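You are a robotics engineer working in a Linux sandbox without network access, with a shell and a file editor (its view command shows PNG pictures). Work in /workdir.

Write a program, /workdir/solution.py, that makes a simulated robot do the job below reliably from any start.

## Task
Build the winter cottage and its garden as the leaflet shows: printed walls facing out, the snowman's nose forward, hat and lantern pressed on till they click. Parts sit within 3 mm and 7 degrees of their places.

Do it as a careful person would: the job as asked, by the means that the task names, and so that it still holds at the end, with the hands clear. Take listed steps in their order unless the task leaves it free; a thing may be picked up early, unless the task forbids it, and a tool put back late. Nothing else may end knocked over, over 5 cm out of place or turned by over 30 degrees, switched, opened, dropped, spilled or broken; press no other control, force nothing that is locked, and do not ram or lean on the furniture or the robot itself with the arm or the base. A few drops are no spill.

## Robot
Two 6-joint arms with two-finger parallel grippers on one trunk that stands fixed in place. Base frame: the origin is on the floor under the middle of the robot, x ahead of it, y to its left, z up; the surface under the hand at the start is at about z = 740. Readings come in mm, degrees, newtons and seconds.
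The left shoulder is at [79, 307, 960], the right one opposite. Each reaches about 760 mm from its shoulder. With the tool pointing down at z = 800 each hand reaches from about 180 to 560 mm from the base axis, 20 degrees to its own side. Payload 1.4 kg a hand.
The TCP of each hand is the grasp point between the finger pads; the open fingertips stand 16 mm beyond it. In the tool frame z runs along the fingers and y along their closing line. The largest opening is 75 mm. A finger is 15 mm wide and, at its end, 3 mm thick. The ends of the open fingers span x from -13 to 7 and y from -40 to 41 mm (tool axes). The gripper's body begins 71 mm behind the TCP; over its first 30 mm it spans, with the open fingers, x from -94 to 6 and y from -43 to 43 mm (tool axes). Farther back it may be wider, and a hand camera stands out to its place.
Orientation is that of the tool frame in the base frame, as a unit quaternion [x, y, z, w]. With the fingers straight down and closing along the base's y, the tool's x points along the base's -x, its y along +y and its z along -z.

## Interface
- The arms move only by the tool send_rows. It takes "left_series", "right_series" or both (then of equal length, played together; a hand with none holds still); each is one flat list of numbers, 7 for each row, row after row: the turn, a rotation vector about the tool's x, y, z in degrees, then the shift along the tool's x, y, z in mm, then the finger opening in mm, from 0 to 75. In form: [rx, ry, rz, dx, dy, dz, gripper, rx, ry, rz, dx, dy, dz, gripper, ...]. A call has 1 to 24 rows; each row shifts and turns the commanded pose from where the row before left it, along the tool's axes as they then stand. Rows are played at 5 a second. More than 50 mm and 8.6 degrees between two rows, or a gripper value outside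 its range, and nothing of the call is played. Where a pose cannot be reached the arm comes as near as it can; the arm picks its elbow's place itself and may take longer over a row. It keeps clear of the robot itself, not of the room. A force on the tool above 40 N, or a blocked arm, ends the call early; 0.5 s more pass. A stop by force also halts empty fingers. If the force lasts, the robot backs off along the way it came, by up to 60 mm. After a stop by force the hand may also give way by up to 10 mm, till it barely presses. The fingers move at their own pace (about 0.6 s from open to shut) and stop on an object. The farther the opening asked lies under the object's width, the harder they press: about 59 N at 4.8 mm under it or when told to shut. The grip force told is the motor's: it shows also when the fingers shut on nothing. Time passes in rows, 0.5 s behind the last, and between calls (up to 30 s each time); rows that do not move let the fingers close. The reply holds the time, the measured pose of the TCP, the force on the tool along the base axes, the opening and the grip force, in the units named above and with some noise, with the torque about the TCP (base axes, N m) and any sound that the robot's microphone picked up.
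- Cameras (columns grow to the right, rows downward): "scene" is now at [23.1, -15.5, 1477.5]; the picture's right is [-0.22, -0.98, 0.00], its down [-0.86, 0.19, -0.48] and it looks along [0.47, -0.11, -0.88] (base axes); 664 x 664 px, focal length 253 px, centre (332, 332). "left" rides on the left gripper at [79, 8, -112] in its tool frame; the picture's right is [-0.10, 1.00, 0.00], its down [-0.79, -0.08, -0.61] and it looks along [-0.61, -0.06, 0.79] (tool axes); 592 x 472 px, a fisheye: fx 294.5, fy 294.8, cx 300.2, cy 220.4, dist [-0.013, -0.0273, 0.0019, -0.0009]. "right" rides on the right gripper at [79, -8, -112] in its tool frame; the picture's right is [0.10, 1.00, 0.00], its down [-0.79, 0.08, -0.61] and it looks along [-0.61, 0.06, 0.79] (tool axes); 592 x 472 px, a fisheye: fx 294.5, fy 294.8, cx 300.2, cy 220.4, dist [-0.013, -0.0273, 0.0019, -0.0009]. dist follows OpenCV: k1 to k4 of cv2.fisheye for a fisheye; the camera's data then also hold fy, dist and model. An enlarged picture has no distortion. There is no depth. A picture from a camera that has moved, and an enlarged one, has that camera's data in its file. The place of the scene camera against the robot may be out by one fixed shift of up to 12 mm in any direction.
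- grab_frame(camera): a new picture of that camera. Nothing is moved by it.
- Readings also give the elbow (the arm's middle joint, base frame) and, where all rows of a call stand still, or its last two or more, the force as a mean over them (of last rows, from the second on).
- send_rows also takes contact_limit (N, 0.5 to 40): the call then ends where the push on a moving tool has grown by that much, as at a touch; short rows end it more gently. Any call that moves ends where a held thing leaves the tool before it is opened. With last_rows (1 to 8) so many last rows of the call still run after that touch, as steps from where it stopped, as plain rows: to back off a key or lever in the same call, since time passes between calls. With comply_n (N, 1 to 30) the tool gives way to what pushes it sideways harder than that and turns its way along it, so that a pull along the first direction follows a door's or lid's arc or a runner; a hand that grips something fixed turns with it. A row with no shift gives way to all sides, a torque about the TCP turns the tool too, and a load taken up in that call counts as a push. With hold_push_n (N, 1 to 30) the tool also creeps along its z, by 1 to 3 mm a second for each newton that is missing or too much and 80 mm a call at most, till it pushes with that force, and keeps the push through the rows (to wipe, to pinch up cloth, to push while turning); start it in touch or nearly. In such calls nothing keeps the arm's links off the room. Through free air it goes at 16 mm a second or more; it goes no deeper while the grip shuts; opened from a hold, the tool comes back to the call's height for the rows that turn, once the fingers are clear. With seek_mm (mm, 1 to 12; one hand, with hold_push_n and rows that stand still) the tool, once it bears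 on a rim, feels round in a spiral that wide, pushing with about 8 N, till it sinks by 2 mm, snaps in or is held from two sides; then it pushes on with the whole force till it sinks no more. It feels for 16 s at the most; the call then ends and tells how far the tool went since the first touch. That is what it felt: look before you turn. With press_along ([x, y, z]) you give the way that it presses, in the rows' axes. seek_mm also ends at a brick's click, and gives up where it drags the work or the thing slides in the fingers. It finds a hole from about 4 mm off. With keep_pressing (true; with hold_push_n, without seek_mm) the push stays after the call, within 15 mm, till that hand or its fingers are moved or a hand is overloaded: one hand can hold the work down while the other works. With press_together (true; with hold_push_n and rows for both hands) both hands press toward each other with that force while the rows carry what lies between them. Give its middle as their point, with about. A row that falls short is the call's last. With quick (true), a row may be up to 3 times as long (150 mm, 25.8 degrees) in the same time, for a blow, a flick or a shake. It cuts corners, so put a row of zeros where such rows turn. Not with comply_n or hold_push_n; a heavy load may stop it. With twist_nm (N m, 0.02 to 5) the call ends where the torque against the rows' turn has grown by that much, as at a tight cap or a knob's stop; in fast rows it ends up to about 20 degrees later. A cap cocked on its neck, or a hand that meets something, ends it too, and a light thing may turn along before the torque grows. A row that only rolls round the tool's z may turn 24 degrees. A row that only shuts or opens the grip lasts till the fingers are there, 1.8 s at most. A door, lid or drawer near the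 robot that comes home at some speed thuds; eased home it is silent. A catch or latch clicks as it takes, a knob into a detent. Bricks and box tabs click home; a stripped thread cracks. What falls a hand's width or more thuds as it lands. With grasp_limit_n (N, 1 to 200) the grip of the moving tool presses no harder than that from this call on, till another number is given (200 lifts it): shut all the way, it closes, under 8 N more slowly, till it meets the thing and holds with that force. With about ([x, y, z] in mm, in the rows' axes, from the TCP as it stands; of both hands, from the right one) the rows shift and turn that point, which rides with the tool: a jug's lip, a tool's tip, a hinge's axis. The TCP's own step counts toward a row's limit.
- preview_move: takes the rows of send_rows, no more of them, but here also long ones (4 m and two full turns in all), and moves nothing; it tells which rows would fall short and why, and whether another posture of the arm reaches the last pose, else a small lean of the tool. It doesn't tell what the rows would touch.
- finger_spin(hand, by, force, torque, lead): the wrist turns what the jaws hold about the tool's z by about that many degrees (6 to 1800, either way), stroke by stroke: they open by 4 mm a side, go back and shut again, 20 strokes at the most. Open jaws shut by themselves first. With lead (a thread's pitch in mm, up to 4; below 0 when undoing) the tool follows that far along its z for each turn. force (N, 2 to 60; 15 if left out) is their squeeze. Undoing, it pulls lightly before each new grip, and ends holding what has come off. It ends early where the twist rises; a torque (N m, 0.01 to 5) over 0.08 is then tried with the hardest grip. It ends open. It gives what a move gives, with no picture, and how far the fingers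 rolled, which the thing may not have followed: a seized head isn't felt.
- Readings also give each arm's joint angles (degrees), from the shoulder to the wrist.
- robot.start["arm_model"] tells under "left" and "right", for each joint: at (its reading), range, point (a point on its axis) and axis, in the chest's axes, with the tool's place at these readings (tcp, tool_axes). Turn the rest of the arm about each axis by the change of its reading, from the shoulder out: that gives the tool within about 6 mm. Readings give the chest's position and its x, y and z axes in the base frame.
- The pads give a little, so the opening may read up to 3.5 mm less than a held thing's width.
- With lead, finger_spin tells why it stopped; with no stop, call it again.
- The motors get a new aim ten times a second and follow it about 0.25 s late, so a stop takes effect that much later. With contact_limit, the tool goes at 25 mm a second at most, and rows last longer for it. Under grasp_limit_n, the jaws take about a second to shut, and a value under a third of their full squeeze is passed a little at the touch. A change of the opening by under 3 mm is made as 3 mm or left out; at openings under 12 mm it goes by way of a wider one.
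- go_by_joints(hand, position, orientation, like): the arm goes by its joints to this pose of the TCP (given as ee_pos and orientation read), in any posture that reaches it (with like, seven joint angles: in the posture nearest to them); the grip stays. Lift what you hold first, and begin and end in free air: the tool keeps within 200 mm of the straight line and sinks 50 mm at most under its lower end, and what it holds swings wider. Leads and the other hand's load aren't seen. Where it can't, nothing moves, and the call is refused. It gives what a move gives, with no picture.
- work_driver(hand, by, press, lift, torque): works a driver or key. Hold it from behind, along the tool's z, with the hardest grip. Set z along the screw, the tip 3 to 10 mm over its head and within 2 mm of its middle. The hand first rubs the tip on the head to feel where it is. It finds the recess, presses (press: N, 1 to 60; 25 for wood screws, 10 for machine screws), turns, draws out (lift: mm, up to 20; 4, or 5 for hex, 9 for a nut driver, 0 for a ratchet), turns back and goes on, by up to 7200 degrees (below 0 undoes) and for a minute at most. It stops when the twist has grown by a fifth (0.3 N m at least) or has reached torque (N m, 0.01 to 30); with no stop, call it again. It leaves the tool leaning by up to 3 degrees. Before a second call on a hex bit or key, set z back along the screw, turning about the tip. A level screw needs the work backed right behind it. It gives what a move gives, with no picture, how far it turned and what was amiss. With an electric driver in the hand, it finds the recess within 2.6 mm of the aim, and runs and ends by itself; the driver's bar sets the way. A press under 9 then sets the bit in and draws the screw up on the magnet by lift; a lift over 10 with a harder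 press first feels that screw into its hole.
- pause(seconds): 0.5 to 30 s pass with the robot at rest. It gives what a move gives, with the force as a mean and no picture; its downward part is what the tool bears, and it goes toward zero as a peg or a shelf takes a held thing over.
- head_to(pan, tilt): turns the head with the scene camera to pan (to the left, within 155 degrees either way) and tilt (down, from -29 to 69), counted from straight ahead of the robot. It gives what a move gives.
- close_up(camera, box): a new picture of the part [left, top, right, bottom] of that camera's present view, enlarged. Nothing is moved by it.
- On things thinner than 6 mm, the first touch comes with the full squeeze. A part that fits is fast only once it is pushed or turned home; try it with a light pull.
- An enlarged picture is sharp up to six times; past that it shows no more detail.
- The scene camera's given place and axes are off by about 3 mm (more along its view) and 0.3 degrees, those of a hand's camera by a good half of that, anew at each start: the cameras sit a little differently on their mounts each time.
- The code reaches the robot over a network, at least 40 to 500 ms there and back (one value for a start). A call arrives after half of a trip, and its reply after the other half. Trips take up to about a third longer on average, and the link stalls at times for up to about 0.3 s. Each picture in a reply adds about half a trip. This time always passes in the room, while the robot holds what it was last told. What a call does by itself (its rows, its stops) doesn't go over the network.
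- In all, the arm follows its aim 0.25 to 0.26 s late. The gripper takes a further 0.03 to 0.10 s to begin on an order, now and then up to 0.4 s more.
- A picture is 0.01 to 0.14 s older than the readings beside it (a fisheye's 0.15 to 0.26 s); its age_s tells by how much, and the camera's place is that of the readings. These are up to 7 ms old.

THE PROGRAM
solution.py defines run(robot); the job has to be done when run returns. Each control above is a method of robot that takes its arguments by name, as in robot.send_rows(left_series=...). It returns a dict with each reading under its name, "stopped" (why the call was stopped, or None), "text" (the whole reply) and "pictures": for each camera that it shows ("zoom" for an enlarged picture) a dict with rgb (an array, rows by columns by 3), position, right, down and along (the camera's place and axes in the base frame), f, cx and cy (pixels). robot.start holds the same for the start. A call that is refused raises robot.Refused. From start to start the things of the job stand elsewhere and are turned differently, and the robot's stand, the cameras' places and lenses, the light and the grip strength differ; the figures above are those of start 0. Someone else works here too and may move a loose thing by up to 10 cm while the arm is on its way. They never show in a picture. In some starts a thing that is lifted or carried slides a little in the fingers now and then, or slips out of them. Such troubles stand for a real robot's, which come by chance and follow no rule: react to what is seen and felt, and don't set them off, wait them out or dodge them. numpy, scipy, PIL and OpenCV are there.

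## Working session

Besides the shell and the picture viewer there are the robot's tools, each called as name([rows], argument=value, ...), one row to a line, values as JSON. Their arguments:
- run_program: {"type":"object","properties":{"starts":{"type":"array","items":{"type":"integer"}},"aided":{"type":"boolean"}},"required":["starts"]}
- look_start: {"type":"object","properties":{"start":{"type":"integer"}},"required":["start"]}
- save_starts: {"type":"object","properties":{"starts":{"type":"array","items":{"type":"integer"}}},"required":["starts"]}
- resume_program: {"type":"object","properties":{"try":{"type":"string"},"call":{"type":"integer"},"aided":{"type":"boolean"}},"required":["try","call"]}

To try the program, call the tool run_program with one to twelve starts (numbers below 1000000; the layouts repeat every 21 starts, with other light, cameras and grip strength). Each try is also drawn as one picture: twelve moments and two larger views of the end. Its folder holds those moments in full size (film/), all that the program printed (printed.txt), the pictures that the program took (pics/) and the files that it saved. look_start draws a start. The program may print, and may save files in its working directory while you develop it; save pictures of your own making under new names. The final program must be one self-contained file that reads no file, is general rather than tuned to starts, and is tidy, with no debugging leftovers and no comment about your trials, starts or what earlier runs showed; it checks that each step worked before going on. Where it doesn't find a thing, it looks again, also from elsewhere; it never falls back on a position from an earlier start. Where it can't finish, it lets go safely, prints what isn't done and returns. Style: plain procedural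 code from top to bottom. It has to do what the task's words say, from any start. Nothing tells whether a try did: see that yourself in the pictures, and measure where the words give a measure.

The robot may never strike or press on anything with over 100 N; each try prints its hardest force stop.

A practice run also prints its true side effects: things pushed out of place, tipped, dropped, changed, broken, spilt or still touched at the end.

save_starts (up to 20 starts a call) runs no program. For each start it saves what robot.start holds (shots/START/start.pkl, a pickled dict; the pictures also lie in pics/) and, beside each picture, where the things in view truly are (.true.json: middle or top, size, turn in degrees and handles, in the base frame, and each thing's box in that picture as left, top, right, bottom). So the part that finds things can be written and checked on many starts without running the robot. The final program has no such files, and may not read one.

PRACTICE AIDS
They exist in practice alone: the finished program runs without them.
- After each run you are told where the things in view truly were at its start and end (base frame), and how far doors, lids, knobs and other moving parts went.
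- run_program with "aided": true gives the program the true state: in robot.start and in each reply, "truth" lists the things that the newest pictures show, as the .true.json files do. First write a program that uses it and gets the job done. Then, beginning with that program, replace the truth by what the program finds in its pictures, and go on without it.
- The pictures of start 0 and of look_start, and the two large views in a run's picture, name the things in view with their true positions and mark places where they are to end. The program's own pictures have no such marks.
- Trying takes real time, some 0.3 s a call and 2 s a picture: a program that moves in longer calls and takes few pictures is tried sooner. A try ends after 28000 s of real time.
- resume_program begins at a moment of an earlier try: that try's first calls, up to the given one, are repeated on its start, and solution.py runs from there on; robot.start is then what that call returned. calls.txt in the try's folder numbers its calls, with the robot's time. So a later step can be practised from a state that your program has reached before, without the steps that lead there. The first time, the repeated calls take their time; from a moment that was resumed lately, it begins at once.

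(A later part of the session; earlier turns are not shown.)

```bash
cd /workdir/dev; cat job.py; cat act.py
```

```text
# ---------------------------------------------------------------- the job

GABLES = ("door gable", "window gable")
NEEDS = {"roof": ("tea light", "side wall 1", "side wall 2") + GABLES, "lantern": ("lamp post",),
         "snowman head": ("snowman body",), "hat": ("snowman head",)}
DRAGS = {"door gable": "rack", "window gable": "base"}  # which board may be drawn nearer before a step
STEP_TIME, JOB_TIME = 450, 2700  # seconds after which the robot gives up
MOST_MISHAPS = 6  # stops by force, and vain searches for a board


def handling(work, cell, *details):
    """Does a piece of work with a part in hand. If the part is dropped, that is noted and the result is False."""
    try:
        return work(cell, *details)
    except Dropped:
        note_drop(cell)
        return False


def carry(cell, name, move):
    """Makes one planned move with a part. Tells whether the part then stands where the move was to end."""
    arm = move["arm"]
    say("plan", name, arm["hand"], "goal" if move["last leg"] else move["stop"][0], round(move["cost"], 1),
        inverse(arm["hand"], move["tool"]).round())
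    done = take(cell, name, arm, move["tool"]) and put(cell, arm, *move["stop"])
    if arm["holds"]:
        set_aside(cell, arm)
    return done


def clear_the_way(cell, board=None, T=None):
    """Puts those loose parts aside that would be hard to take in their turn, or that a board would run into."""
    for name in LOOSE:
        for _ in range(3):
            move = plan_aside(cell, name, board, T)
            if move is None or handling(carry, cell, name, move):
                break
            if cell["things"][name]["T"] is None:
                search(cell, name)


def drag(cell, board, T, name, arm, tool):
    """Grips a wall that stands in a board, and draws the board to T by it."""
    things = cell["things"]
    say("DRAG", board, name, arm["hand"], (T - things[board]["T"])[:2, 3], heading(inv(things[board]["T"]) @ T))
    if grasp(cell, name, arm, tool):
        start, before = tool_pose(arm), things[board]["T"]
        slot = inv(before) @ things[name]["T"]
        end = T @ inv(before) @ start
        way = (end - start)[:3, 3] / max(np.linalg.norm((end - start)[:3, 3]), 10)
        pull, give = (5, 5) if board == "base" else (2, 0)  # N that it takes, and mm by which the wall leans under it
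        poses = between(start, pose(None, give * way) @ end, eased(10))
        follow(cell, arm, poses, np.outer(np.minimum(np.arange(len(poses)) / 4, 1), pull * way))
        move_board(cell, board, pose(None, -give * way) @ tool_pose(arm) @ inv(start) @ before)
        things[board]["shifted"] = True
        let_go(cell, arm, board, slot)
        if not sight_board(cell, arm, [hand_view(cell, arm)], board, things[board]["T"][:3, 3]):
            find_board_again(cell, board)
        say("dragged", (things[board]["T"] - T)[:2, 3], heading(inv(T) @ things[board]["T"]))


def draw_near(cell, board):
    """Draws a board a little nearer if its far slots are barely in reach."""
    T = plan_drag(cell, board)
    if T is None:
        return
    clear_the_way(cell, board, T)
    for _ in range(4):
        handle, off = plan_handle(cell, board, T), inv(cell["things"][board]["T"]) @ T
        if handle is None or np.linalg.norm(off[:3, 3]) < 9 and abs(heading(off)) < 4:
            return
        handling(drag, cell, board, T, *handle)


def off_place(cell, name, T):
    return apart(cell["things"][name], pose_on(cell, *STEPS[name]), T)


def in_place(cell, name):
    """Whether a part stands in its slot or hole or on its pin, though it may lean or be turned."""
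    thing = cell["things"][name]
    return thing["on"] == "base" and off_place(cell, name, thing["T"])[0] < 3


def inspect(cell, name, within, arm=None):
    """Looks whether a part sits within so many mm of its place; if it seems not to, also from elsewhere."""
    thing, eyes, amiss = cell["things"][name], [], []
    for attempt in range(4):
        if attempt or arm is None:
            arm = look_at_part(cell, name, eyes)
        found = sight_seated(cell, arm, name, *STEPS[name], 1.5) if arm else None
        if found and found["shows"] and found["share"] > 0.5 - 0.03 * attempt:
            _, shift, angle = off_place(cell, name, found["T"])
            clear = np.degrees(np.sqrt(found["cov"][5, 5])) < 2.5
            say("check", name, "shift %.1f angle %.1f" % (shift, angle), clear)
            if name in CLICKED or clear and shift < within and angle < 2.5 + within:
                return True
            amiss += [found["T"]] * bool(clear)
            if len(amiss) == 2:
                break
    say("BAD", name, len(amiss))
    if amiss:
        thing["T"] = amiss[-1]
    else:
        forget(thing)
    return False


def set_right(cell, name, move):
    """Grips a part that leans or is turned in its place, and rights it there. Tells whether it did."""
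    arm, (on, place) = move["arm"], STEPS[name]
    say("ADJUST", name, arm["hand"], round(move["cost"], 1))
    if not grasp(cell, name, arm, move["tool"]):
        return False
    places = place @ likenesses(cell["things"][name]["kind"])
    place = places[(pose_on(cell, on, places) * load_pose(cell, arm))[:, :3, :3].sum((1, 2)).argmax()]
    goal = pose_on(cell, on, place)
    steer(cell, arm, goal, ((0, 0, 1.5), 6, (0, 0, 0)))
    inch(cell, arm, tool_for(cell, arm, goal, (0, 0, 1.5))[0], (0, 0, 0), 1.2, per_degree=0.5)
    let_go(cell, arm, on, place)
    return True


def clock(cell):
    return max(arm["t"] for arm in cell["arms"].values())


def install(cell, name, within):
    """Brings a part to its place, by way of stopovers where need be. Tells whether it is then seen to sit right."""
    thing, end, rightings = cell["things"][name], min(clock(cell) + STEP_TIME, JOB_TIME), 0
    for _ in range(12):
        if clock(cell) > end or cell["mishaps"] > MOST_MISHAPS or rightings == 3:
            break
        if thing["T"] is None and not search(cell, name):
            break
        foot, shift, angle = off_place(cell, name, thing["T"]) + (np.inf if name in CLICKED else 0)
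        if shift < 1.2 and angle < 2.5:
            if inspect(cell, name, within):
                return True
            continue
        move = plan_move(cell, name)
        if move is None:
            say("NO PLAN", name)
            if thing["on"] or thing["not at"]:
                break
            forget(thing)
        elif move["last leg"] and foot < 1.8 and angle < 30:
            rightings += 1
            if handling(set_right, cell, name, move) and inspect(cell, name, within, move["arm"]):
                return True
        elif handling(carry, cell, name, move) and move["last leg"] and inspect(cell, name, within, move["arm"]):
            return True
    return False


def make_sure(cell, name, within=2.1):
    """Installs a part if all that it needs is in place; one that was installed before is looked at again."""
    thing = cell["things"][name]
    if not (thing["done"] and inspect(cell, name, within)):
        thing["done"] = all(in_place(cell, other) for other in NEEDS.get(name, ())) and install(cell, name, within)
    say("RESULT", name, thing["done"])


def prepare(robot):
    """Surveys the table and learns the arms' errors. Returns all that is known, or None if the kit isn't found."""
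    cell = {"robot": robot, "forms": kit_shapes(), "things": {}, "grips": {}, "mishaps": 0,
            "arms": {hand: new_arm(robot.start, hand) for hand in SIDE}}
    DEV["cell"] = cell
    for arm in cell["arms"].values():
        sync_command(cell, arm)
    for pan, tilt in ((0, 60), (-12, 55), (12, 65), (0, 50)):
        robot.head_to(pan=pan, tilt=tilt)
        if survey(cell):
            break
    else:
        return None
    for arm in cell["arms"].values():
        calibrate(cell, arm)
    say("front", cell["front"], "band", np.round(cell["band"]), [a["errors"][:3].round() for a in cell["arms"].values()])
    for name in LOOSE:
        if not (cell["things"][name]["sure"] or confirm(cell, name)):
            search(cell, name)
    return cell


# ---------------------------------------------------------------- taking and setting down

DEPTHS = {"tea light": RECESS_DEPTH, "roof": 6, "snowman head": 24, "hat": 7, "lantern": 6}  # how far each goes in
CLICKED = ("hat", "lantern")
PINNED = ("snowman head",) + CLICKED
GUESSES = [(0, 0), (0, 0), (0.9, 0), (-0.9, 0), (0, 0.8), (0, -0.8), (0, 0), (1.7, 0), (-1.7, 0), (0.8, 0.8),
           (-0.8, -0.8), (0.8, -0.8), (-0.8, 0.8), (0, 0)]
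HOVER = 4.0


def load_of(cell, arm):
    return cell["things"][arm["holds"]]


def load_pose(cell, arm):
    return tool_pose(arm) @ load_of(cell, arm)["grip"]


def roomy_opening(cell, arm, name, tool, width, least):
    """How far the fingers can be opened round a part of this width, with the tool at this pose."""
    maps, openings = room_maps(cell, [name]), np.minimum(width + np.arange(least, 18, 3), 75)
    costs = [pose_costs(arm, tool[None], opening, maps, 2)[0] - 0.1 * opening for opening in openings]
    return float(openings[np.argmin(costs)])


def raised(cell, arm, tool, rise):
    return in_reach(arm, off_trunk(cell, arm, lifted(tool, rise)))


def over_part(cell, arm, thing, tool, gap, least):
    """The tool's pose, lifted till the fingertips clear a part by the gap."""
    top = apply(thing["T"], thing["form"]["corners"])[:, 2].max()
    return raised(cell, arm, tool, max(top + gap - apply(tool, (0, 0, 16))[2], least))


def lined_up(kind, grip, planned, pad):
    """A part's pose in the hand once the pads have lined it up; planned is the tool's pose in the part's axes."""
    pinch = np.array([0, 0, pad])
    if kind not in BULGING:
        grip = shifted(grip, pinch, np.hstack([0, 0, 0, np.cross(grip[:3, :3] @ planned[:3, 1], (0, 1, 0))]))
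    return pose(None, (0, -apply(grip @ planned, pinch)[1], 0)) @ grip


def grasp(cell, name, arm, tool):
    """Looks at a part from above and grips it. Tells whether the hand then holds it."""
    thing, before = cell["things"][name], cell["things"][name]["T"]
    planned = inv(before) @ tool
    _, pad, width, squeeze = hold_of(thing["kind"], planned)
    opening = roomy_opening(cell, arm, name, tool, width, 11)
    park(cell, arm)
    if not (travel(cell, arm, over_part(cell, arm, thing, tool, 10, 35), opening) and sight_part(cell, arm, name)):
        if thing["T"] is None or thing["on"] or apart(thing, before, thing["T"])[1] < 5:
            thing["failed takes"].append((arm["hand"], tool))
        return False
    tool = thing["T"] @ planned
    if not np.isfinite(pose_costs(arm, tool[None], opening - 4, room_maps(cell, [name]), 3)[0]):
        say("NO ROOM", name)
        thing["failed takes"].append((arm["hand"], tool))
        return False
    start = tool_pose(arm)
    high = start[2, 3] - tool[2, 3]
    over = raised(cell, arm, tool, high - 6)
    follow(cell, arm, np.vstack([between(start, over, eased(0)), between(over, tool, eased(high / 14))]))
    within, limit = (1.8, 5) if thing["kind"] in FLAT + ("roof",) else (1.3, 4)
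    if inch(cell, arm, tool, (0, 0, pad), within, per_degree=0.5) < limit:
        got = set_fingers(cell, arm, 0, grasp_limit_n=squeeze)
        say("gripped", name, got, DEV["last"][arm["hand"] + "_grip_force"])
        if max(1.3, 0.98 * width - 3.3 - len(thing["failed takes"])) < got < width + 3.5:
            grip = lined_up(thing["kind"], inv(tool_pose(arm)) @ thing["T"], planned, pad)
            haunts = [(thing["on"], inv(cell["things"][thing["on"]]["T"]) @ thing["T"])] if thing["on"] else []
            thing.update(grip=grip, gripped=grip, pad=pad, width=width, trim=np.zeros(3), touches=0, showed=0, slid=False,
                         haunts=haunts, on=arm["hand"])
            arm["holds"] = name
            return True
        set_fingers(cell, arm, opening)
    say("MISSED", name)
    thing["failed takes"].append((arm["hand"], tool))
    glide(cell, arm, raised(cell, arm, tool_pose(arm), high), 10)
    return False


def work_loose(cell, arm, up):
    """Twists and rocks a held part that sticks in its board, while the hand pulls toward the pose up."""
    foot = load_pose(cell, arm)
    poses = [shifted(up, foot[:3, 3], np.radians(np.hstack([0, 0, 0, angle * axis])))
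             for axis in (foot[:3, 2], foot[:3, 0]) for angle in 3 * np.sin(np.linspace(0, 2 * np.pi, 11))]
    follow(cell, arm, poses, np.zeros((len(poses), 3)))
    glide(cell, arm, up, 6)


def take(cell, name, arm, tool):
    """Grips a part and lifts it; one that won't come out of its board is left there. Tells whether the hand holds it."""
    thing, board = cell["things"][name], cell["things"][name]["on"]
    if not grasp(cell, name, arm, tool):
        return False
    start = tool_pose(arm)
    up = off_trunk(cell, arm, lifted(start, 18))
    glide(cell, arm, up, 6)
    if board and tool_pose(arm)[2, 3] < start[2, 3] + 9:
        say("STUCK", name, tool_pose(arm)[2, 3] - start[2, 3])
        cell["things"][board]["shifted"] = True
        work_loose(cell, arm, up)
        if tool_pose(arm)[2, 3] < start[2, 3] + 9:
            failed = thing["failed takes"] + [(arm["hand"], tool)]
            glide(cell, arm, start, 4)
            let_go(cell, arm, *thing["haunts"][0])
            thing["failed takes"] = failed
    return arm["holds"] is not None


def nearest_likeness(cell, arm, on, place):
    """A place, turned to where the hand can best set its load down, and the cost of that."""
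    thing = load_of(cell, arm)
    places = place @ likenesses(thing["kind"])
    tools = pose_on(cell, on, places) @ inv(thing["grip"])
    maps, opening = room_maps(cell), min(thing["width"] + 7, 75)
    costs = np.min([pose_costs(arm, tools, opening, maps), 15 + pose_costs(arm, tools, opening - 3, maps, 3),
                    50 + strain(arm, tools, 3)], 0)
    return places[costs.argmin()], costs.min()


def clear_rise(cell, form, goal):
    """How far over its goal a part is clear of everything."""
    points = apply(goal, form["skin"][:, :3])
    return (height_at(widened(height_map(cell), 4), points) - points[:, 2]).max()


def learn_touch(cell, arm, high):
    """The held part has landed so many mm too early: it lies lower in the hand, mostly along the line of sight."""
    thing, ray = load_of(cell, arm), load_pose(cell, arm)[:3, 3] - camera_pose(arm)[:3, 3]
    way = 1.7 * ray * ray[2] / (ray @ ray) + (0, 0, 0.16)
    thing["touches"] += 1
    step = -high * tool_pose(arm)[:3, :3].T @ way / (thing["touches"] * way[2] + 0.36)
    thing.update(trim=thing["trim"] + step, grip=pose(None, step) @ thing["grip"])
    say("touch %.1f trim" % high, thing["trim"].round(1))


def learn_swing(cell, arm, goal, along):
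    """The held part's foot has stayed on a rim while the hand went so many mm along: the part has swung in the fingers."""
    thing, tool = load_of(cell, arm), tool_pose(arm)
    pinch = np.array([0, 0, thing["pad"]])
    angle = along / (apply(tool, pinch)[2] - load_pose(cell, arm)[2, 3])
    twist = np.hstack([0, 0, 0, angle * goal_axes(cell, arm, goal)[:3, 1] @ tool[:3, :3]])
    thing.update(grip=shifted(thing["grip"], pinch, twist), gripped=shifted(thing["gripped"], pinch, twist))
    say("SWING %.1f" % np.degrees(angle))


def look_at_both(cell, arm, on, place, closely=True, wary=False):
    """Finds a place against the camera and, closely, the held part in the hand. Returns the place's pose, or None."""
    thing, goal = load_of(cell, arm), pose_on(cell, on, place)
    views = [hand_view(cell, arm)]
    if closely:
        views.append(hand_view(cell, arm, np.vstack([around(thing["form"], T, 4) for T in (goal, load_pose(cell, arm))])))
    if on is None:
        sight_boards(cell, arm, views[0], goal[:3, 3])
    elif not sight_board(cell, arm, views, on if on in BOARDS else "base", goal[:3, 3]):
        return None
    elif closely and on not in BOARDS:
        found = sight_thing(cell, arm, views[1], on, cell["things"][on]["T"], spread((0.4, 0.4, 0.1), (0.1, 0.1, 0.01)))
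        cell["things"][on]["T"] = found["T"]
    if closely:
        sight_load(cell, arm, dict(views[1], T=camera_pose(arm)), wary)
    return pose_on(cell, on, place)


def goal_axes(cell, arm, goal):
    """The pose of the part's leading end at its goal, with y along the fingers' closing line and z up."""
    thing = load_of(cell, arm)
    across = (goal @ inv(thing["grip"]))[:3, 1] * (1, 1, 0)
    if thing["kind"] in FLAT:
        across = goal[:3, 1] * np.copysign(1, across @ goal[:3, 1] + 0.3)
    across /= np.linalg.norm(across)
    end = (0, 0, -PEG_DEPTH if thing["kind"] in FLAT else 0)
    return pose(np.stack([np.cross(across, (0, 0, 1)), across, (0, 0, 1)], 1), apply(goal, end))


def off_goal(cell, arm, goal):
    """How far the held part's leading end is from its goal: along, across, up."""
    axes = goal_axes(cell, arm, goal)
    return (inv(axes) @ load_pose(cell, arm) @ inv(goal) @ axes)[:3, 3]


def tool_for(cell, arm, goal, row):
    """The tool's pose, and the part's leading end in its axes, for a row.

    A row tells that end's place (along, across and up from its goal), and may add the part's tilt and roll.
    """
    axes, row = goal_axes(cell, arm, goal), np.hstack([row, 0, 0])
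    tool = inv(axes) @ goal @ inv(load_of(cell, arm)["grip"])
    return axes @ pose(turn("y", row[3]) @ turn("x", row[4]), row[:3]) @ tool, inv(tool)[:3, 3]


def steer(cell, arm, goal, *stops):
    """Moves the held part from stop to stop: (row, steps to take, push in N by then). Returns where it then is."""
    poses, pushes = [tool_pose(arm)], [np.zeros(3)]
    for row, count, push in stops:
        T, spot = tool_for(cell, arm, goal, row)
        poses += list(between(poses[-1], T, np.arange(1, count + 1) / count, spot))
        pushes += list(np.linspace(pushes[-1], push, count + 1)[1:])
    follow(cell, arm, poses[1:], np.array(pushes[1:]) @ goal_axes(cell, arm, goal)[:3, :3].T, spot)
    off = off_goal(cell, arm, goal)
    say("steer to", np.round(stops[-1][0], 1), "off", off.round(1), DEV["last"][arm["hand"] + "_contact_force"], arm["width"])
    return off


def hover(cell, arm, goal, row):
    """Glides to where the shoulder alone will lower the held part to this row."""
    T, spot = tool_for(cell, arm, goal, row)
    glide(cell, arm, stand(arm) @ forward(arm["hand"], on_arc(arm, joints_for(arm, T), spot, HOVER)), 6)


def dip(cell, arm, goal, row, within):
    """Lines the hovering part up over this row, and lowers it till it lands or is a little past it.

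    Returns where it then is, or None if the arm doesn't get it there.
    """
    T, spot = tool_for(cell, arm, goal, row)
    if inch(cell, arm, T, spot, within, HOVER, 0.35 if load_of(cell, arm)["kind"] in FLAT else 0.16) > 6:
        say("NO DIP")
        return None
    q, high = link_angles(arm), off_goal(cell, arm, goal)[2] - row[2] + 2
    play(cell, arm, [on_arc(arm, q, spot, -high * share) for share in (0.2, 0.45, 0.7, 1)],
         np.outer((0, 0, 0, 0.7), (0, 0, -1)), spot)
    say("dip to", np.round(row, 1), "off", off_goal(cell, arm, goal).round(1))
    return off_goal(cell, arm, goal)


def pass_gables(cell, arm, goal):
    """Lowers a side wall between the gables, one corner first. Tells whether it got between them."""
    for attempt, s in enumerate(slants(cell, arm, goal, [(-3 * s, 0, 60, 6 * s) for s in (1, -1)])[:, 3].tolist() * 3):
        s, back = np.sign(s), 3 + attempt // 2
        hover(cell, arm, goal, (-back * s, 0, 65, 6 * s))
        if dip(cell, arm, goal, (-back * s, 0, 65, 6 * s), 1.0) is None:
            continue
        off = steer(cell, arm, goal, ((-back * s, 0, 60, 6 * s), 2, (0, 0, 0)), ((0.3 * s, 0, 60, 6 * s), 3, (0.3 * s, 0, 0)),
                    ((0.6 * s, 0, 53, 3.5 * s), 4, (0.3 * s, 0, 0)), ((0, 0, 47, 1.5 * s), 2, (0, 0, -0.5)))
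        if off[2] < 52:
            steer(cell, arm, goal, ((0, 0, 22), 5, (0, 0, 0)))
            return True
        steer(cell, arm, goal, ((off[0], off[1], 70, 3 * s), 4, (0, 0, 0)))
    return False


def slants(cell, arm, goal, rows):
    """Those of these rows that leave the hand most room, the best first."""
    tools = np.array([tool_for(cell, arm, goal, row)[0] for row in rows])
    costs = pose_costs(arm, tools, arm["width"], room_maps(cell), 2)
    order = np.argsort(costs, kind="stable")
    return np.array(rows, float)[order[costs[order] <= costs.min() + 4]]


def first_touch(cell, arm, goal, attempt):
    """The row at which a part is to touch: upright over its goal, or aslant and beside it, to be slid in."""
    kind = load_of(cell, arm)["kind"]
    depth = DEPTHS.get(kind, PEG_DEPTH)
    if kind in FLAT:
        tilt, back = (2, 1.2) if kind == "side wall" else (4, 2.5)
        rows = [(-back * s, -2.2 * side, depth + 0.13 + 0.35 * tilt, tilt * s, -5 * side)
                for s, side in ((1, 1), (-1, -1), (-1, 1), (1, -1))]
    elif kind in PINNED or kind == "roof" or attempt % 3 == 0:
        return np.hstack([GUESSES[attempt if kind in PINNED else attempt // 3], depth, 0, 0])
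    else:
        roll = 3.5 if kind == "tea light" else 5
        rows = [(0, -2 * side, depth + 0.9, 0, -roll * side) for side in (1, -1)]
    rows = slants(cell, arm, goal, rows)
    return rows[attempt % len(rows)]


def slide_in(cell, arm, goal, row, depth):
    """Slides a part that stands aslant beside its slot or hole across till it hooks in, then rights it."""
    along, across, rim, tilt, roll = row
    s, side = np.sign(tilt), -np.sign(across)
    return steer(cell, arm, goal, ((along, 1.5 * side, rim - 2, tilt, roll), 5, (0, 2.2 * side, -1.2)),
                 ((along, 0.3 * side, rim - 3.5, tilt, roll), 2, (0, 0.7 * side, -1.5)),
                 ((s, 0, rim - 3.5, tilt, roll / 2), 3, (1.5 * s, 0, -1.2)),
                 ((s, 0, depth - 5), 3, (s, 0, -1.2)), ((0, 0, depth - 6), 2, (0, 0, -1.5)))


def seat(cell, arm, goal, off):
    """Lowers a part that has gone in to the bottom, with a wiggle where it sticks. Returns where it then is."""
    wiggles = 0
    while wiggles < 2 and np.hypot(*off[:2]) < 8:
        before, (x, y), z = off[2], off[:2] / 2, max(off[2] - 7, -2)
        if before > 7:
            off = steer(cell, arm, goal, ((0, 0, z), 3, (0, 0, -0.5)))
        else:
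            off = steer(cell, arm, goal, ((x, y, -2), 3, (0, 0, -2)), ((x, y, -2), 1, (0, 0, -3)))
            if off[2] < 1.5 or arm["holds"] in CLICKED:
                break
        if off[2] > before - 2 or before <= 7:
            ways, z = [(1, 0), (0, 1), (-1, 0), (0, -1), (0.5, 0), (0, 0)], max(off[2] - 5, -2)
            off = steer(cell, arm, goal, *[((x, y, z, x, y), 2, (1.5 * x, 1.5 * y, -3)) for x, y in ways])
            wiggles += 1 + (off[2] < 1.5)
    return off


def press_home(cell, arm, goal):
    """Presses the held part straight down till it clicks; harder only if it stays in line. Tells whether it clicked."""
    for force, astray in ((12, 4.5), (18, 3.5), (25, 3.5)):
        x, y, z = off_goal(cell, arm, goal)
        if arm["snapped"] or np.hypot(x, y) > astray or z < -3.5:
            break
        steer(cell, arm, goal, *[((x / 2, y / 2, -1), count, (0, 0, -push)) for count, push in ((7, force), (2, force), (4, 1))])
    return arm["snapped"]


def entered(cell, arm, off):
    """Whether the held part has sunk past the rim of its slot or hole, or the tip of its pin."""
    kind = load_of(cell, arm)["kind"]
    return off[2] < DEPTHS.get(kind, PEG_DEPTH) - (3.3 if kind in PINNED else 2.6)


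def try_fit(cell, arm, goal, row, depth, first):
    """Sets the hovering part down at this row and feels whether it goes in. Returns where it then is, or None."""
    off = dip(cell, arm, goal, row, 1.0 if row[4] else 0.5)
    if off is None:
        return None
    if not row[4]:
        landed, off = off, steer(cell, arm, goal, ((off[0], off[1], depth - 6), 3, (0, 0, -1)))
        if "tree" in arm["holds"] and abs(off[0] - landed[0]) > 2.5 and off[2] > depth - 4:
            learn_swing(cell, arm, goal, off[0] - landed[0])
            off = off_goal(cell, arm, goal)
        if not entered(cell, arm, off) and off[2] < depth + 4:
            learn_touch(cell, arm, off[2] - depth + (1.2 if arm["holds"] in PINNED else 0.4))
        return off
    learn_touch(cell, arm, np.clip(off[2] - row[2], -2.5, 4))
    if first and abs(off[2] - row[2]) > 1.5:
        hover(cell, arm, goal, row)
        dip(cell, arm, goal, row, 1.0)
    return slide_in(cell, arm, goal, row, depth)


def insert(cell, arm, on, place):
    """Works the held part into a slot or hole, or onto a pin. Tells whether it went in."""
    kind, goal = load_of(cell, arm)["kind"], pose_on(cell, on, place)
    depth = DEPTHS.get(kind, PEG_DEPTH)
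    if kind == "side wall" and clear_rise(cell, cell["forms"][kind], goal) > 40 and not pass_gables(cell, arm, goal):
        return False
    arm["snapped"], troubles = False, 0
    for attempt in range(len(GUESSES) if kind in PINNED else 8):
        row = first_touch(cell, arm, goal, attempt)
        hover(cell, arm, goal, row)
        goal = look_at_both(cell, arm, on, place, attempt > 0 or kind in PINNED, attempt > 2 and attempt % 2 or troubles)
        if goal is None:
            return False
        off = try_fit(cell, arm, goal, row, depth, attempt == 0)
        if off is None or np.hypot(*off[:2]) > (5.5 if kind in PINNED and entered(cell, arm, off) else 8):
            troubles += 1
        elif entered(cell, arm, off):
            off = seat(cell, arm, goal, off)
            if press_home(cell, arm, goal) if kind in CLICKED else off[2] < min(2.5, 0.45 * depth) and np.hypot(*off[:2]) < 5:
                say("IN", arm["holds"], "attempt", attempt, "high %.1f" % off_goal(cell, arm, goal)[2])
                return True
            troubles += 1 + (kind in CLICKED)
        off = off_goal(cell, arm, goal)
        steer(cell, arm, goal, ((off[0], off[1], depth + 6), 2 + int(abs(depth + 6 - off[2]) / 4), (0, 0, 0)))
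        if troubles > 2:
            break
    return False


def let_go(cell, arm, on, place):
    """Opens the fingers round the part, which now stands in this place, and lifts them clear of it."""
    name, thing = arm["holds"], load_of(cell, arm)
    play(cell, arm, [link_angles(arm)] * 2, np.outer((1, 0), (0, 0, -1)))
    set_fingers(cell, arm, roomy_opening(cell, arm, name, tool_pose(arm), thing["width"], 8))
    thing.update(T=pose_on(cell, on, place), on=on if on in BOARDS or on is None else "base", haunts=[], fallen=False)
    thing["failed takes"], thing["not at"], arm["holds"] = [], [], None
    glide(cell, arm, over_part(cell, arm, thing, tool_pose(arm), 8, 25), 12)


def put(cell, arm, on, place, again=True):
    """Carries the held part to a place on a board, a pin or the table, and leaves it there. Tells whether it did."""
    thing = load_of(cell, arm)
    place = nearest_likeness(cell, arm, on, place)[0]
    goal = pose_on(cell, on, place)
    there = travel(cell, arm, in_reach(arm, lifted(goal, clear_rise(cell, thing["form"], goal) + 11) @ inv(thing["grip"])))
    thing["haunts"] = [(on, place)] if on else []
    seen = there and look_at_both(cell, arm, on, place) is not None
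    if there and not seen and again and find_board_again(cell, on if on in BOARDS else "base"):
        return put(cell, arm, on, place, False)
    done = seen and (on is None or insert(cell, arm, on, place))
    if done and on is None:
        hover(cell, arm, goal, (0, 0, 1))
        steer(cell, arm, goal, ((0, 0, -2), 4, (0, 0, -0.5)))
        place = pose(turn("z", heading(place)), (place[0, 3], place[1, 3], TABLE)) if place[2, 2] > 0.98 else place
    if done:
        let_go(cell, arm, on, place)
    else:
        say("GAVE UP", arm["holds"])
        at_goal = np.linalg.norm((goal - pose_on(cell, *STEPS[arm["holds"]]))[:3, 3]) < 3
        thing["failed puts" if at_goal else "failed stops"].append((arm["hand"], goal @ inv(thing["grip"])))
    return done


def set_aside(cell, arm):
    """Puts the held part down wherever the hand can."""
    name, thing, maps = arm["holds"], load_of(cell, arm), room_maps(cell)
    stops = stopovers(cell, name, maps)
    costs = [nearest_likeness(cell, arm, on, place)[1] + 4 * (place[2, 2] < 0.99) for on, place in stops]
    for k in np.argsort(costs)[:5]:
        if arm["holds"] and costs[k] < 50:
            put(cell, arm, *stops[k])
    if arm["holds"]:
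        say("DUMP", name)
        T = at_rest(thing["form"], load_pose(cell, arm)[:3, :3], TABLE + 1)
        T[:2, 3] = (free_spots(cell, name, maps, 1) or [middle_of(thing)])[0][:2]
        travel(cell, arm, lifted(T, max(0, clear_rise(cell, thing["form"], T))) @ inv(thing["grip"]))
        let_go(cell, arm, None, T)
        thing.update(last=T, T=None, fallen=True)


def note_drop(cell):
    """Notes where a part has left a hand, and lifts the hand clear. Near a slot or hole the part may have stuck in it."""
    for arm in cell["arms"].values():
        if arm["holds"]:
            thing, last = load_of(cell, arm), load_pose(cell, arm)
            say("LOST", arm["holds"], arm["width"], last[:3, 3])
            haunts = [haunt for haunt in thing["haunts"] if np.linalg.norm((pose_on(cell, *haunt) - last)[:3, 3]) < 30]
            thing.update(last=last, T=None, on=None, haunts=haunts, fallen=True)
            arm["holds"] = None
            glide(cell, arm, raised(cell, arm, tool_pose(arm), 40), 12)
```

```bash
cd /workdir; cat dev/dev.py | head -120; ls runs | tail -30; for d in runs/033_start*; do echo $d $(grep -h "CHECKPOINT\|checkpoint" $d/log.txt | grep -i "tree" | tr '\n' ';'); done
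```

```text
# ---------------------------------------------------------------- DEV ONLY
import pickle, time, copy, sys, os
np.set_printoptions(precision=2, suppress=True, linewidth=200)
DEV = {"n": 0, "t": 0.0, "pics": 0, "truth": None, "log": []}


class Spy:
    def __init__(s, robot):
        s.robot = robot; s.Refused = robot.Refused; s.start = robot.start

    def __getattr__(s, name):
        f = getattr(s.robot, name)

        def call(**k):
            r = f(**k)
            DEV["n"] += 1
            DEV["pics"] += len(r.get("pictures", {}))
            DEV["t"] = r.get("t", DEV["t"])
            if r.get("truth"):
                DEV["truth"] = r["truth"]
                for t in r["truth"]:
                    if "garden base" in t["name"]: DEV["base"] = t
            DEV["last"] = r if "t" in r else DEV.get("last")
            if r.get("stopped"): say("STOPPED", r["stopped"])
            for line in r["text"].split("\n"):
                if any(w in line for w in ("sound", "click", "thud", "heard")): say("TEXT", line)
            return r
        return call


def say(*a):
    with open("log.txt", "a") as f: print("[%d %.0fs]" % (DEV["n"], DEV["t"]), *a, file=f)


def trace(tag, found, views, form, T, screens):
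    say("fit %-18s share %.2f n %d col %.2f surprise %.1f d" % (tag, found["share"], found["count"], found.get("colour", 0), found["surprise"]),
        found["twist"][:3].round(1), np.degrees(found["twist"][3:]).round(1), "sd", np.sqrt(np.diag(found["cov"])[:3]).round(2))
    versus(tag.replace("held ", ""), form, T)
    view = views[-1]
    im = view["rgb"].astype(np.uint8)[..., ::-1].copy()
    for u, v in project(view, visible_marks(form, T, view["T"][:3, 3], screens)[:, :3]):
        if 0 <= u < im.shape[1] - 1 and 0 <= v < im.shape[0] - 1: cv2.circle(im, (int(u * 8), int(v * 8)), 7, (0, 255, 0), -1, cv2.LINE_AA, 3)
    cv2.putText(im, "%d %s %.2f" % (DEV["n"], tag, found["share"]), (5, 22), 0, 0.7, (255, 0, 255), 2)
    cv2.imwrite("fit_%04d_%s.jpg" % (DEV["n"], tag.replace(" ", "_")), im, [cv2.IMWRITE_JPEG_QUALITY, 88])
    DEV["log"].append({"n": DEV["n"], "tag": tag, "T": T, "cam": view["T"], "share": found["share"], "pic": DEV["pics"], "screens": [(t[1], t[2]) for t in screens[-2:]]})


def true_frame():
    b = DEV["base"]
    B = DEV["cell"]["things"]["base"]["T"]
    yaw = b["yaw"] + ((heading(B) - b["yaw"] + 90) // 180) * 180
    if abs(heading(B) - yaw) < 0.6: yaw = heading(B)
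    return pose(turn("z", yaw), np.array(b["centre"]) + (0, 0, 9)) @ inv(B)


def versus(name, form, T):
    if "base" not in DEV or "cell" not in DEV: return
    T = true_frame() @ T
    c = apply(T, form["centre"])
    word = " ".join(w for w in name.split() if not w.isdigit()).replace(" tree", " paper tree")
    near = [t for t in DEV["truth"] if word in t["name"]]
    if not near: return
    t = min(near, key=lambda t: np.linalg.norm(c - t["centre"]))
    z = apply(T, form["corners"])[:, 2]
    say("vs", name, "true-mine", (t["centre"] - c).round(1), "tilt %d/%.0f" % (t["tilt"], np.degrees(np.arccos(min(1, T[2, 2])))),
        "yaw %d/%.0f" % (t["yaw"], heading(T)), "foot,top", (np.array(t["foot_top_z"]) - (z.min(), z.max())).round(1))


def trace_board(tag, found, arm, views, marks, pivot):
    say("fit %-18s share %.2f n %d surprise %.1f d" % (tag, found["share"], found["count"], found["surprise"]),
        found["twist"][:3].round(1), np.degrees(found["twist"][3:]).round(1))
    DEV["log"].append({"n": DEV["n"], "tag": "board " + tag, "hand": arm["hand"], "q": arm["q"], "way": arm["way"], "seat": arm["seat"], "holds": arm["holds"],
                       "cam": views[0]["T"], "T": found["T"], "cov": found["cov"], "pivot": pivot, "share": found["share"], "twist": found["twist"], "pic": DEV["pics"]})
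    if found["share"] > 0.7 and not SAVE_BASE: return
    view = views[0]
    im = view["rgb"].astype(np.uint8)[..., ::-1].copy()
    for u, v in project(view, marks(view, found["T"])[:, :3]):
        if 0 <= u < im.shape[1] - 1 and 0 <= v < im.shape[0] - 1: cv2.circle(im, (int(u * 8), int(v * 8)), 5, (0, 255, 0), -1, cv2.LINE_AA, 3)
    cv2.imwrite("fit_%04d_%s.jpg" % (DEV["n"], tag), im, [cv2.IMWRITE_JPEG_QUALITY, 88])


def trace_miss(arm, T):
    d = tool_pose(arm) @ inv(T)
    say("miss", (tool_pose(arm)[:3, 3] - T[:3, 3]).round(1), np.degrees(rotvec(d[:3, :3])).round(1))


def trace_inch(arm, miss):
    extra = ()
    if "asked" in arm: extra = ("asked", arm.pop("asked").round(2), "got", (arm["q"] - DEV["q0"]).round(2))
    DEV["q0"] = arm["q"]
    say("inch %.2f" % np.linalg.norm(miss), miss.round(1), *extra)


def checkpoint(cell, tag):
    DEV["cell"] = cell
    state = {k: v for k, v in cell.items() if k not in ("robot", "forms", "grips")}
    state["things"] = {n: {k: v for k, v in t.items() if k not in ("form", "relief")} for n, t in cell["things"].items()}
    state["arms"] = {h: dict(a, lens=dict(a["lens"], rgb=np.broadcast_to(0, a["lens"]["rgb"].shape).shape)) for h, a in cell["arms"].items()}
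    cell["robot"].pause(seconds=0.5)
    state["t"] = DEV["t"]
    pickle.dump(state, open("cp_%d.pkl" % DEV["n"], "wb"))
    pickle.dump(DEV["log"], open("fits.pkl", "wb"))
    say("CHECKPOINT", tag, "cpu %.0f" % time.process_time(), "MB", __import__("resource").getrusage(0).ru_maxrss // 1024)


def restore(robot, path, n):
    cell = pickle.load(open(path, "rb"))
    cell.update(robot=robot, forms=kit_shapes(), grips={})
    for t in cell["things"].values(): t["form"] = cell["forms"][t["kind"]]; t.setdefault("fallen", False); t.setdefault("shifted", False); t.setdefault("doubt", None)
    for a in cell["arms"].values(): a["lens"]["rgb"] = np.zeros(a["lens"]["rgb"], np.uint8)
    cell.setdefault("mishaps", 0)
    DEV["n"] = n
    DEV["cell"] = cell
    return cell


def truth(word):
    return [{k: t[k] for k in ("name", "centre", "yaw", "tilt", "foot_top_z")} for t in DEV["truth"] or [] if word in t["name"]]
030_start61
030_start97
031_start100
031_start101
031_start102
031_start103
031_start105
031_start106
031_start107
031_start108
031_start110
031_start113
031_start114
031_start116
032_start105
033_start109
033_start111
033_start112
033_start115
033_start117
033_start118
033_start119
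033_start120
033_start121
033_start122
033_start126
033_start127
034_start120
035_start120
036_start120
runs/033_start109 [253 511s] CHECKPOINT green tree cpu 54 MB 238;[362 722s] CHECKPOINT teal tree cpu 65 MB 238;[389 772s] CHECKPOINT gold tree cpu 67 MB 238;
runs/033_start111 [418 948s] CHECKPOINT green tree cpu 133 MB 235;[447 1003s] CHECKPOINT teal tree cpu 135 MB 235;[480 1067s] CHECKPOINT gold tree cpu 137 MB 235;
runs/033_start112 [308 650s] CHECKPOINT green tree cpu 80 MB 235;[338 708s] CHECKPOINT teal tree cpu 83 MB 235;[361 749s] CHECKPOINT gold tree cpu 85 MB 235;
runs/033_start115 [339 696s] CHECKPOINT green tree cpu 73 MB 228;[371 756s] CHECKPOINT teal tree cpu 75 MB 228;[399 803s] CHECKPOINT gold tree cpu 77 MB 228;
runs/033_start117 [318 738s] CHECKPOINT green tree cpu 73 MB 222;[351 799s] CHECKPOINT teal tree cpu 75 MB 222;[384 859s] CHECKPOINT gold tree cpu 77 MB 222;
runs/033_start118 [281 623s] CHECKPOINT green tree cpu 47 MB 230;[318 689s] CHECKPOINT teal tree cpu 49 MB 230;[343 734s] CHECKPOINT gold tree cpu 51 MB 230;
runs/033_start119 [387 803s] CHECKPOINT green tree cpu 77 MB 226;[410 843s] CHECKPOINT teal tree cpu 78 MB 226;[433 881s] CHECKPOINT gold tree cpu 80 MB 226;
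runs/033_start120 [319 660s] CHECKPOINT green tree cpu 41 MB 230;[363 737s] CHECKPOINT teal tree cpu 43 MB 230;[387 779s] CHECKPOINT gold tree cpu 45 MB 230;
runs/033_start121 [262 538s] CHECKPOINT green tree cpu 52 MB 238;[302 613s] CHECKPOINT teal tree cpu 55 MB 238;[329 664s] CHECKPOINT gold tree cpu 57 MB 238;
runs/033_start122 [405 896s] CHECKPOINT green tree cpu 72 MB 230;[438 956s] CHECKPOINT teal tree cpu 74 MB 230;[462 1001s] CHECKPOINT gold tree cpu 76 MB 230;
runs/033_start126
runs/033_start127 [360 825s] CHECKPOINT green tree cpu 80 MB 210;[389 880s] CHECKPOINT teal tree cpu 81 MB 210;[417 929s] CHECKPOINT gold tree cpu 83 MB 210;grep: runs/033_start126/log.txt: No such file or directory
```

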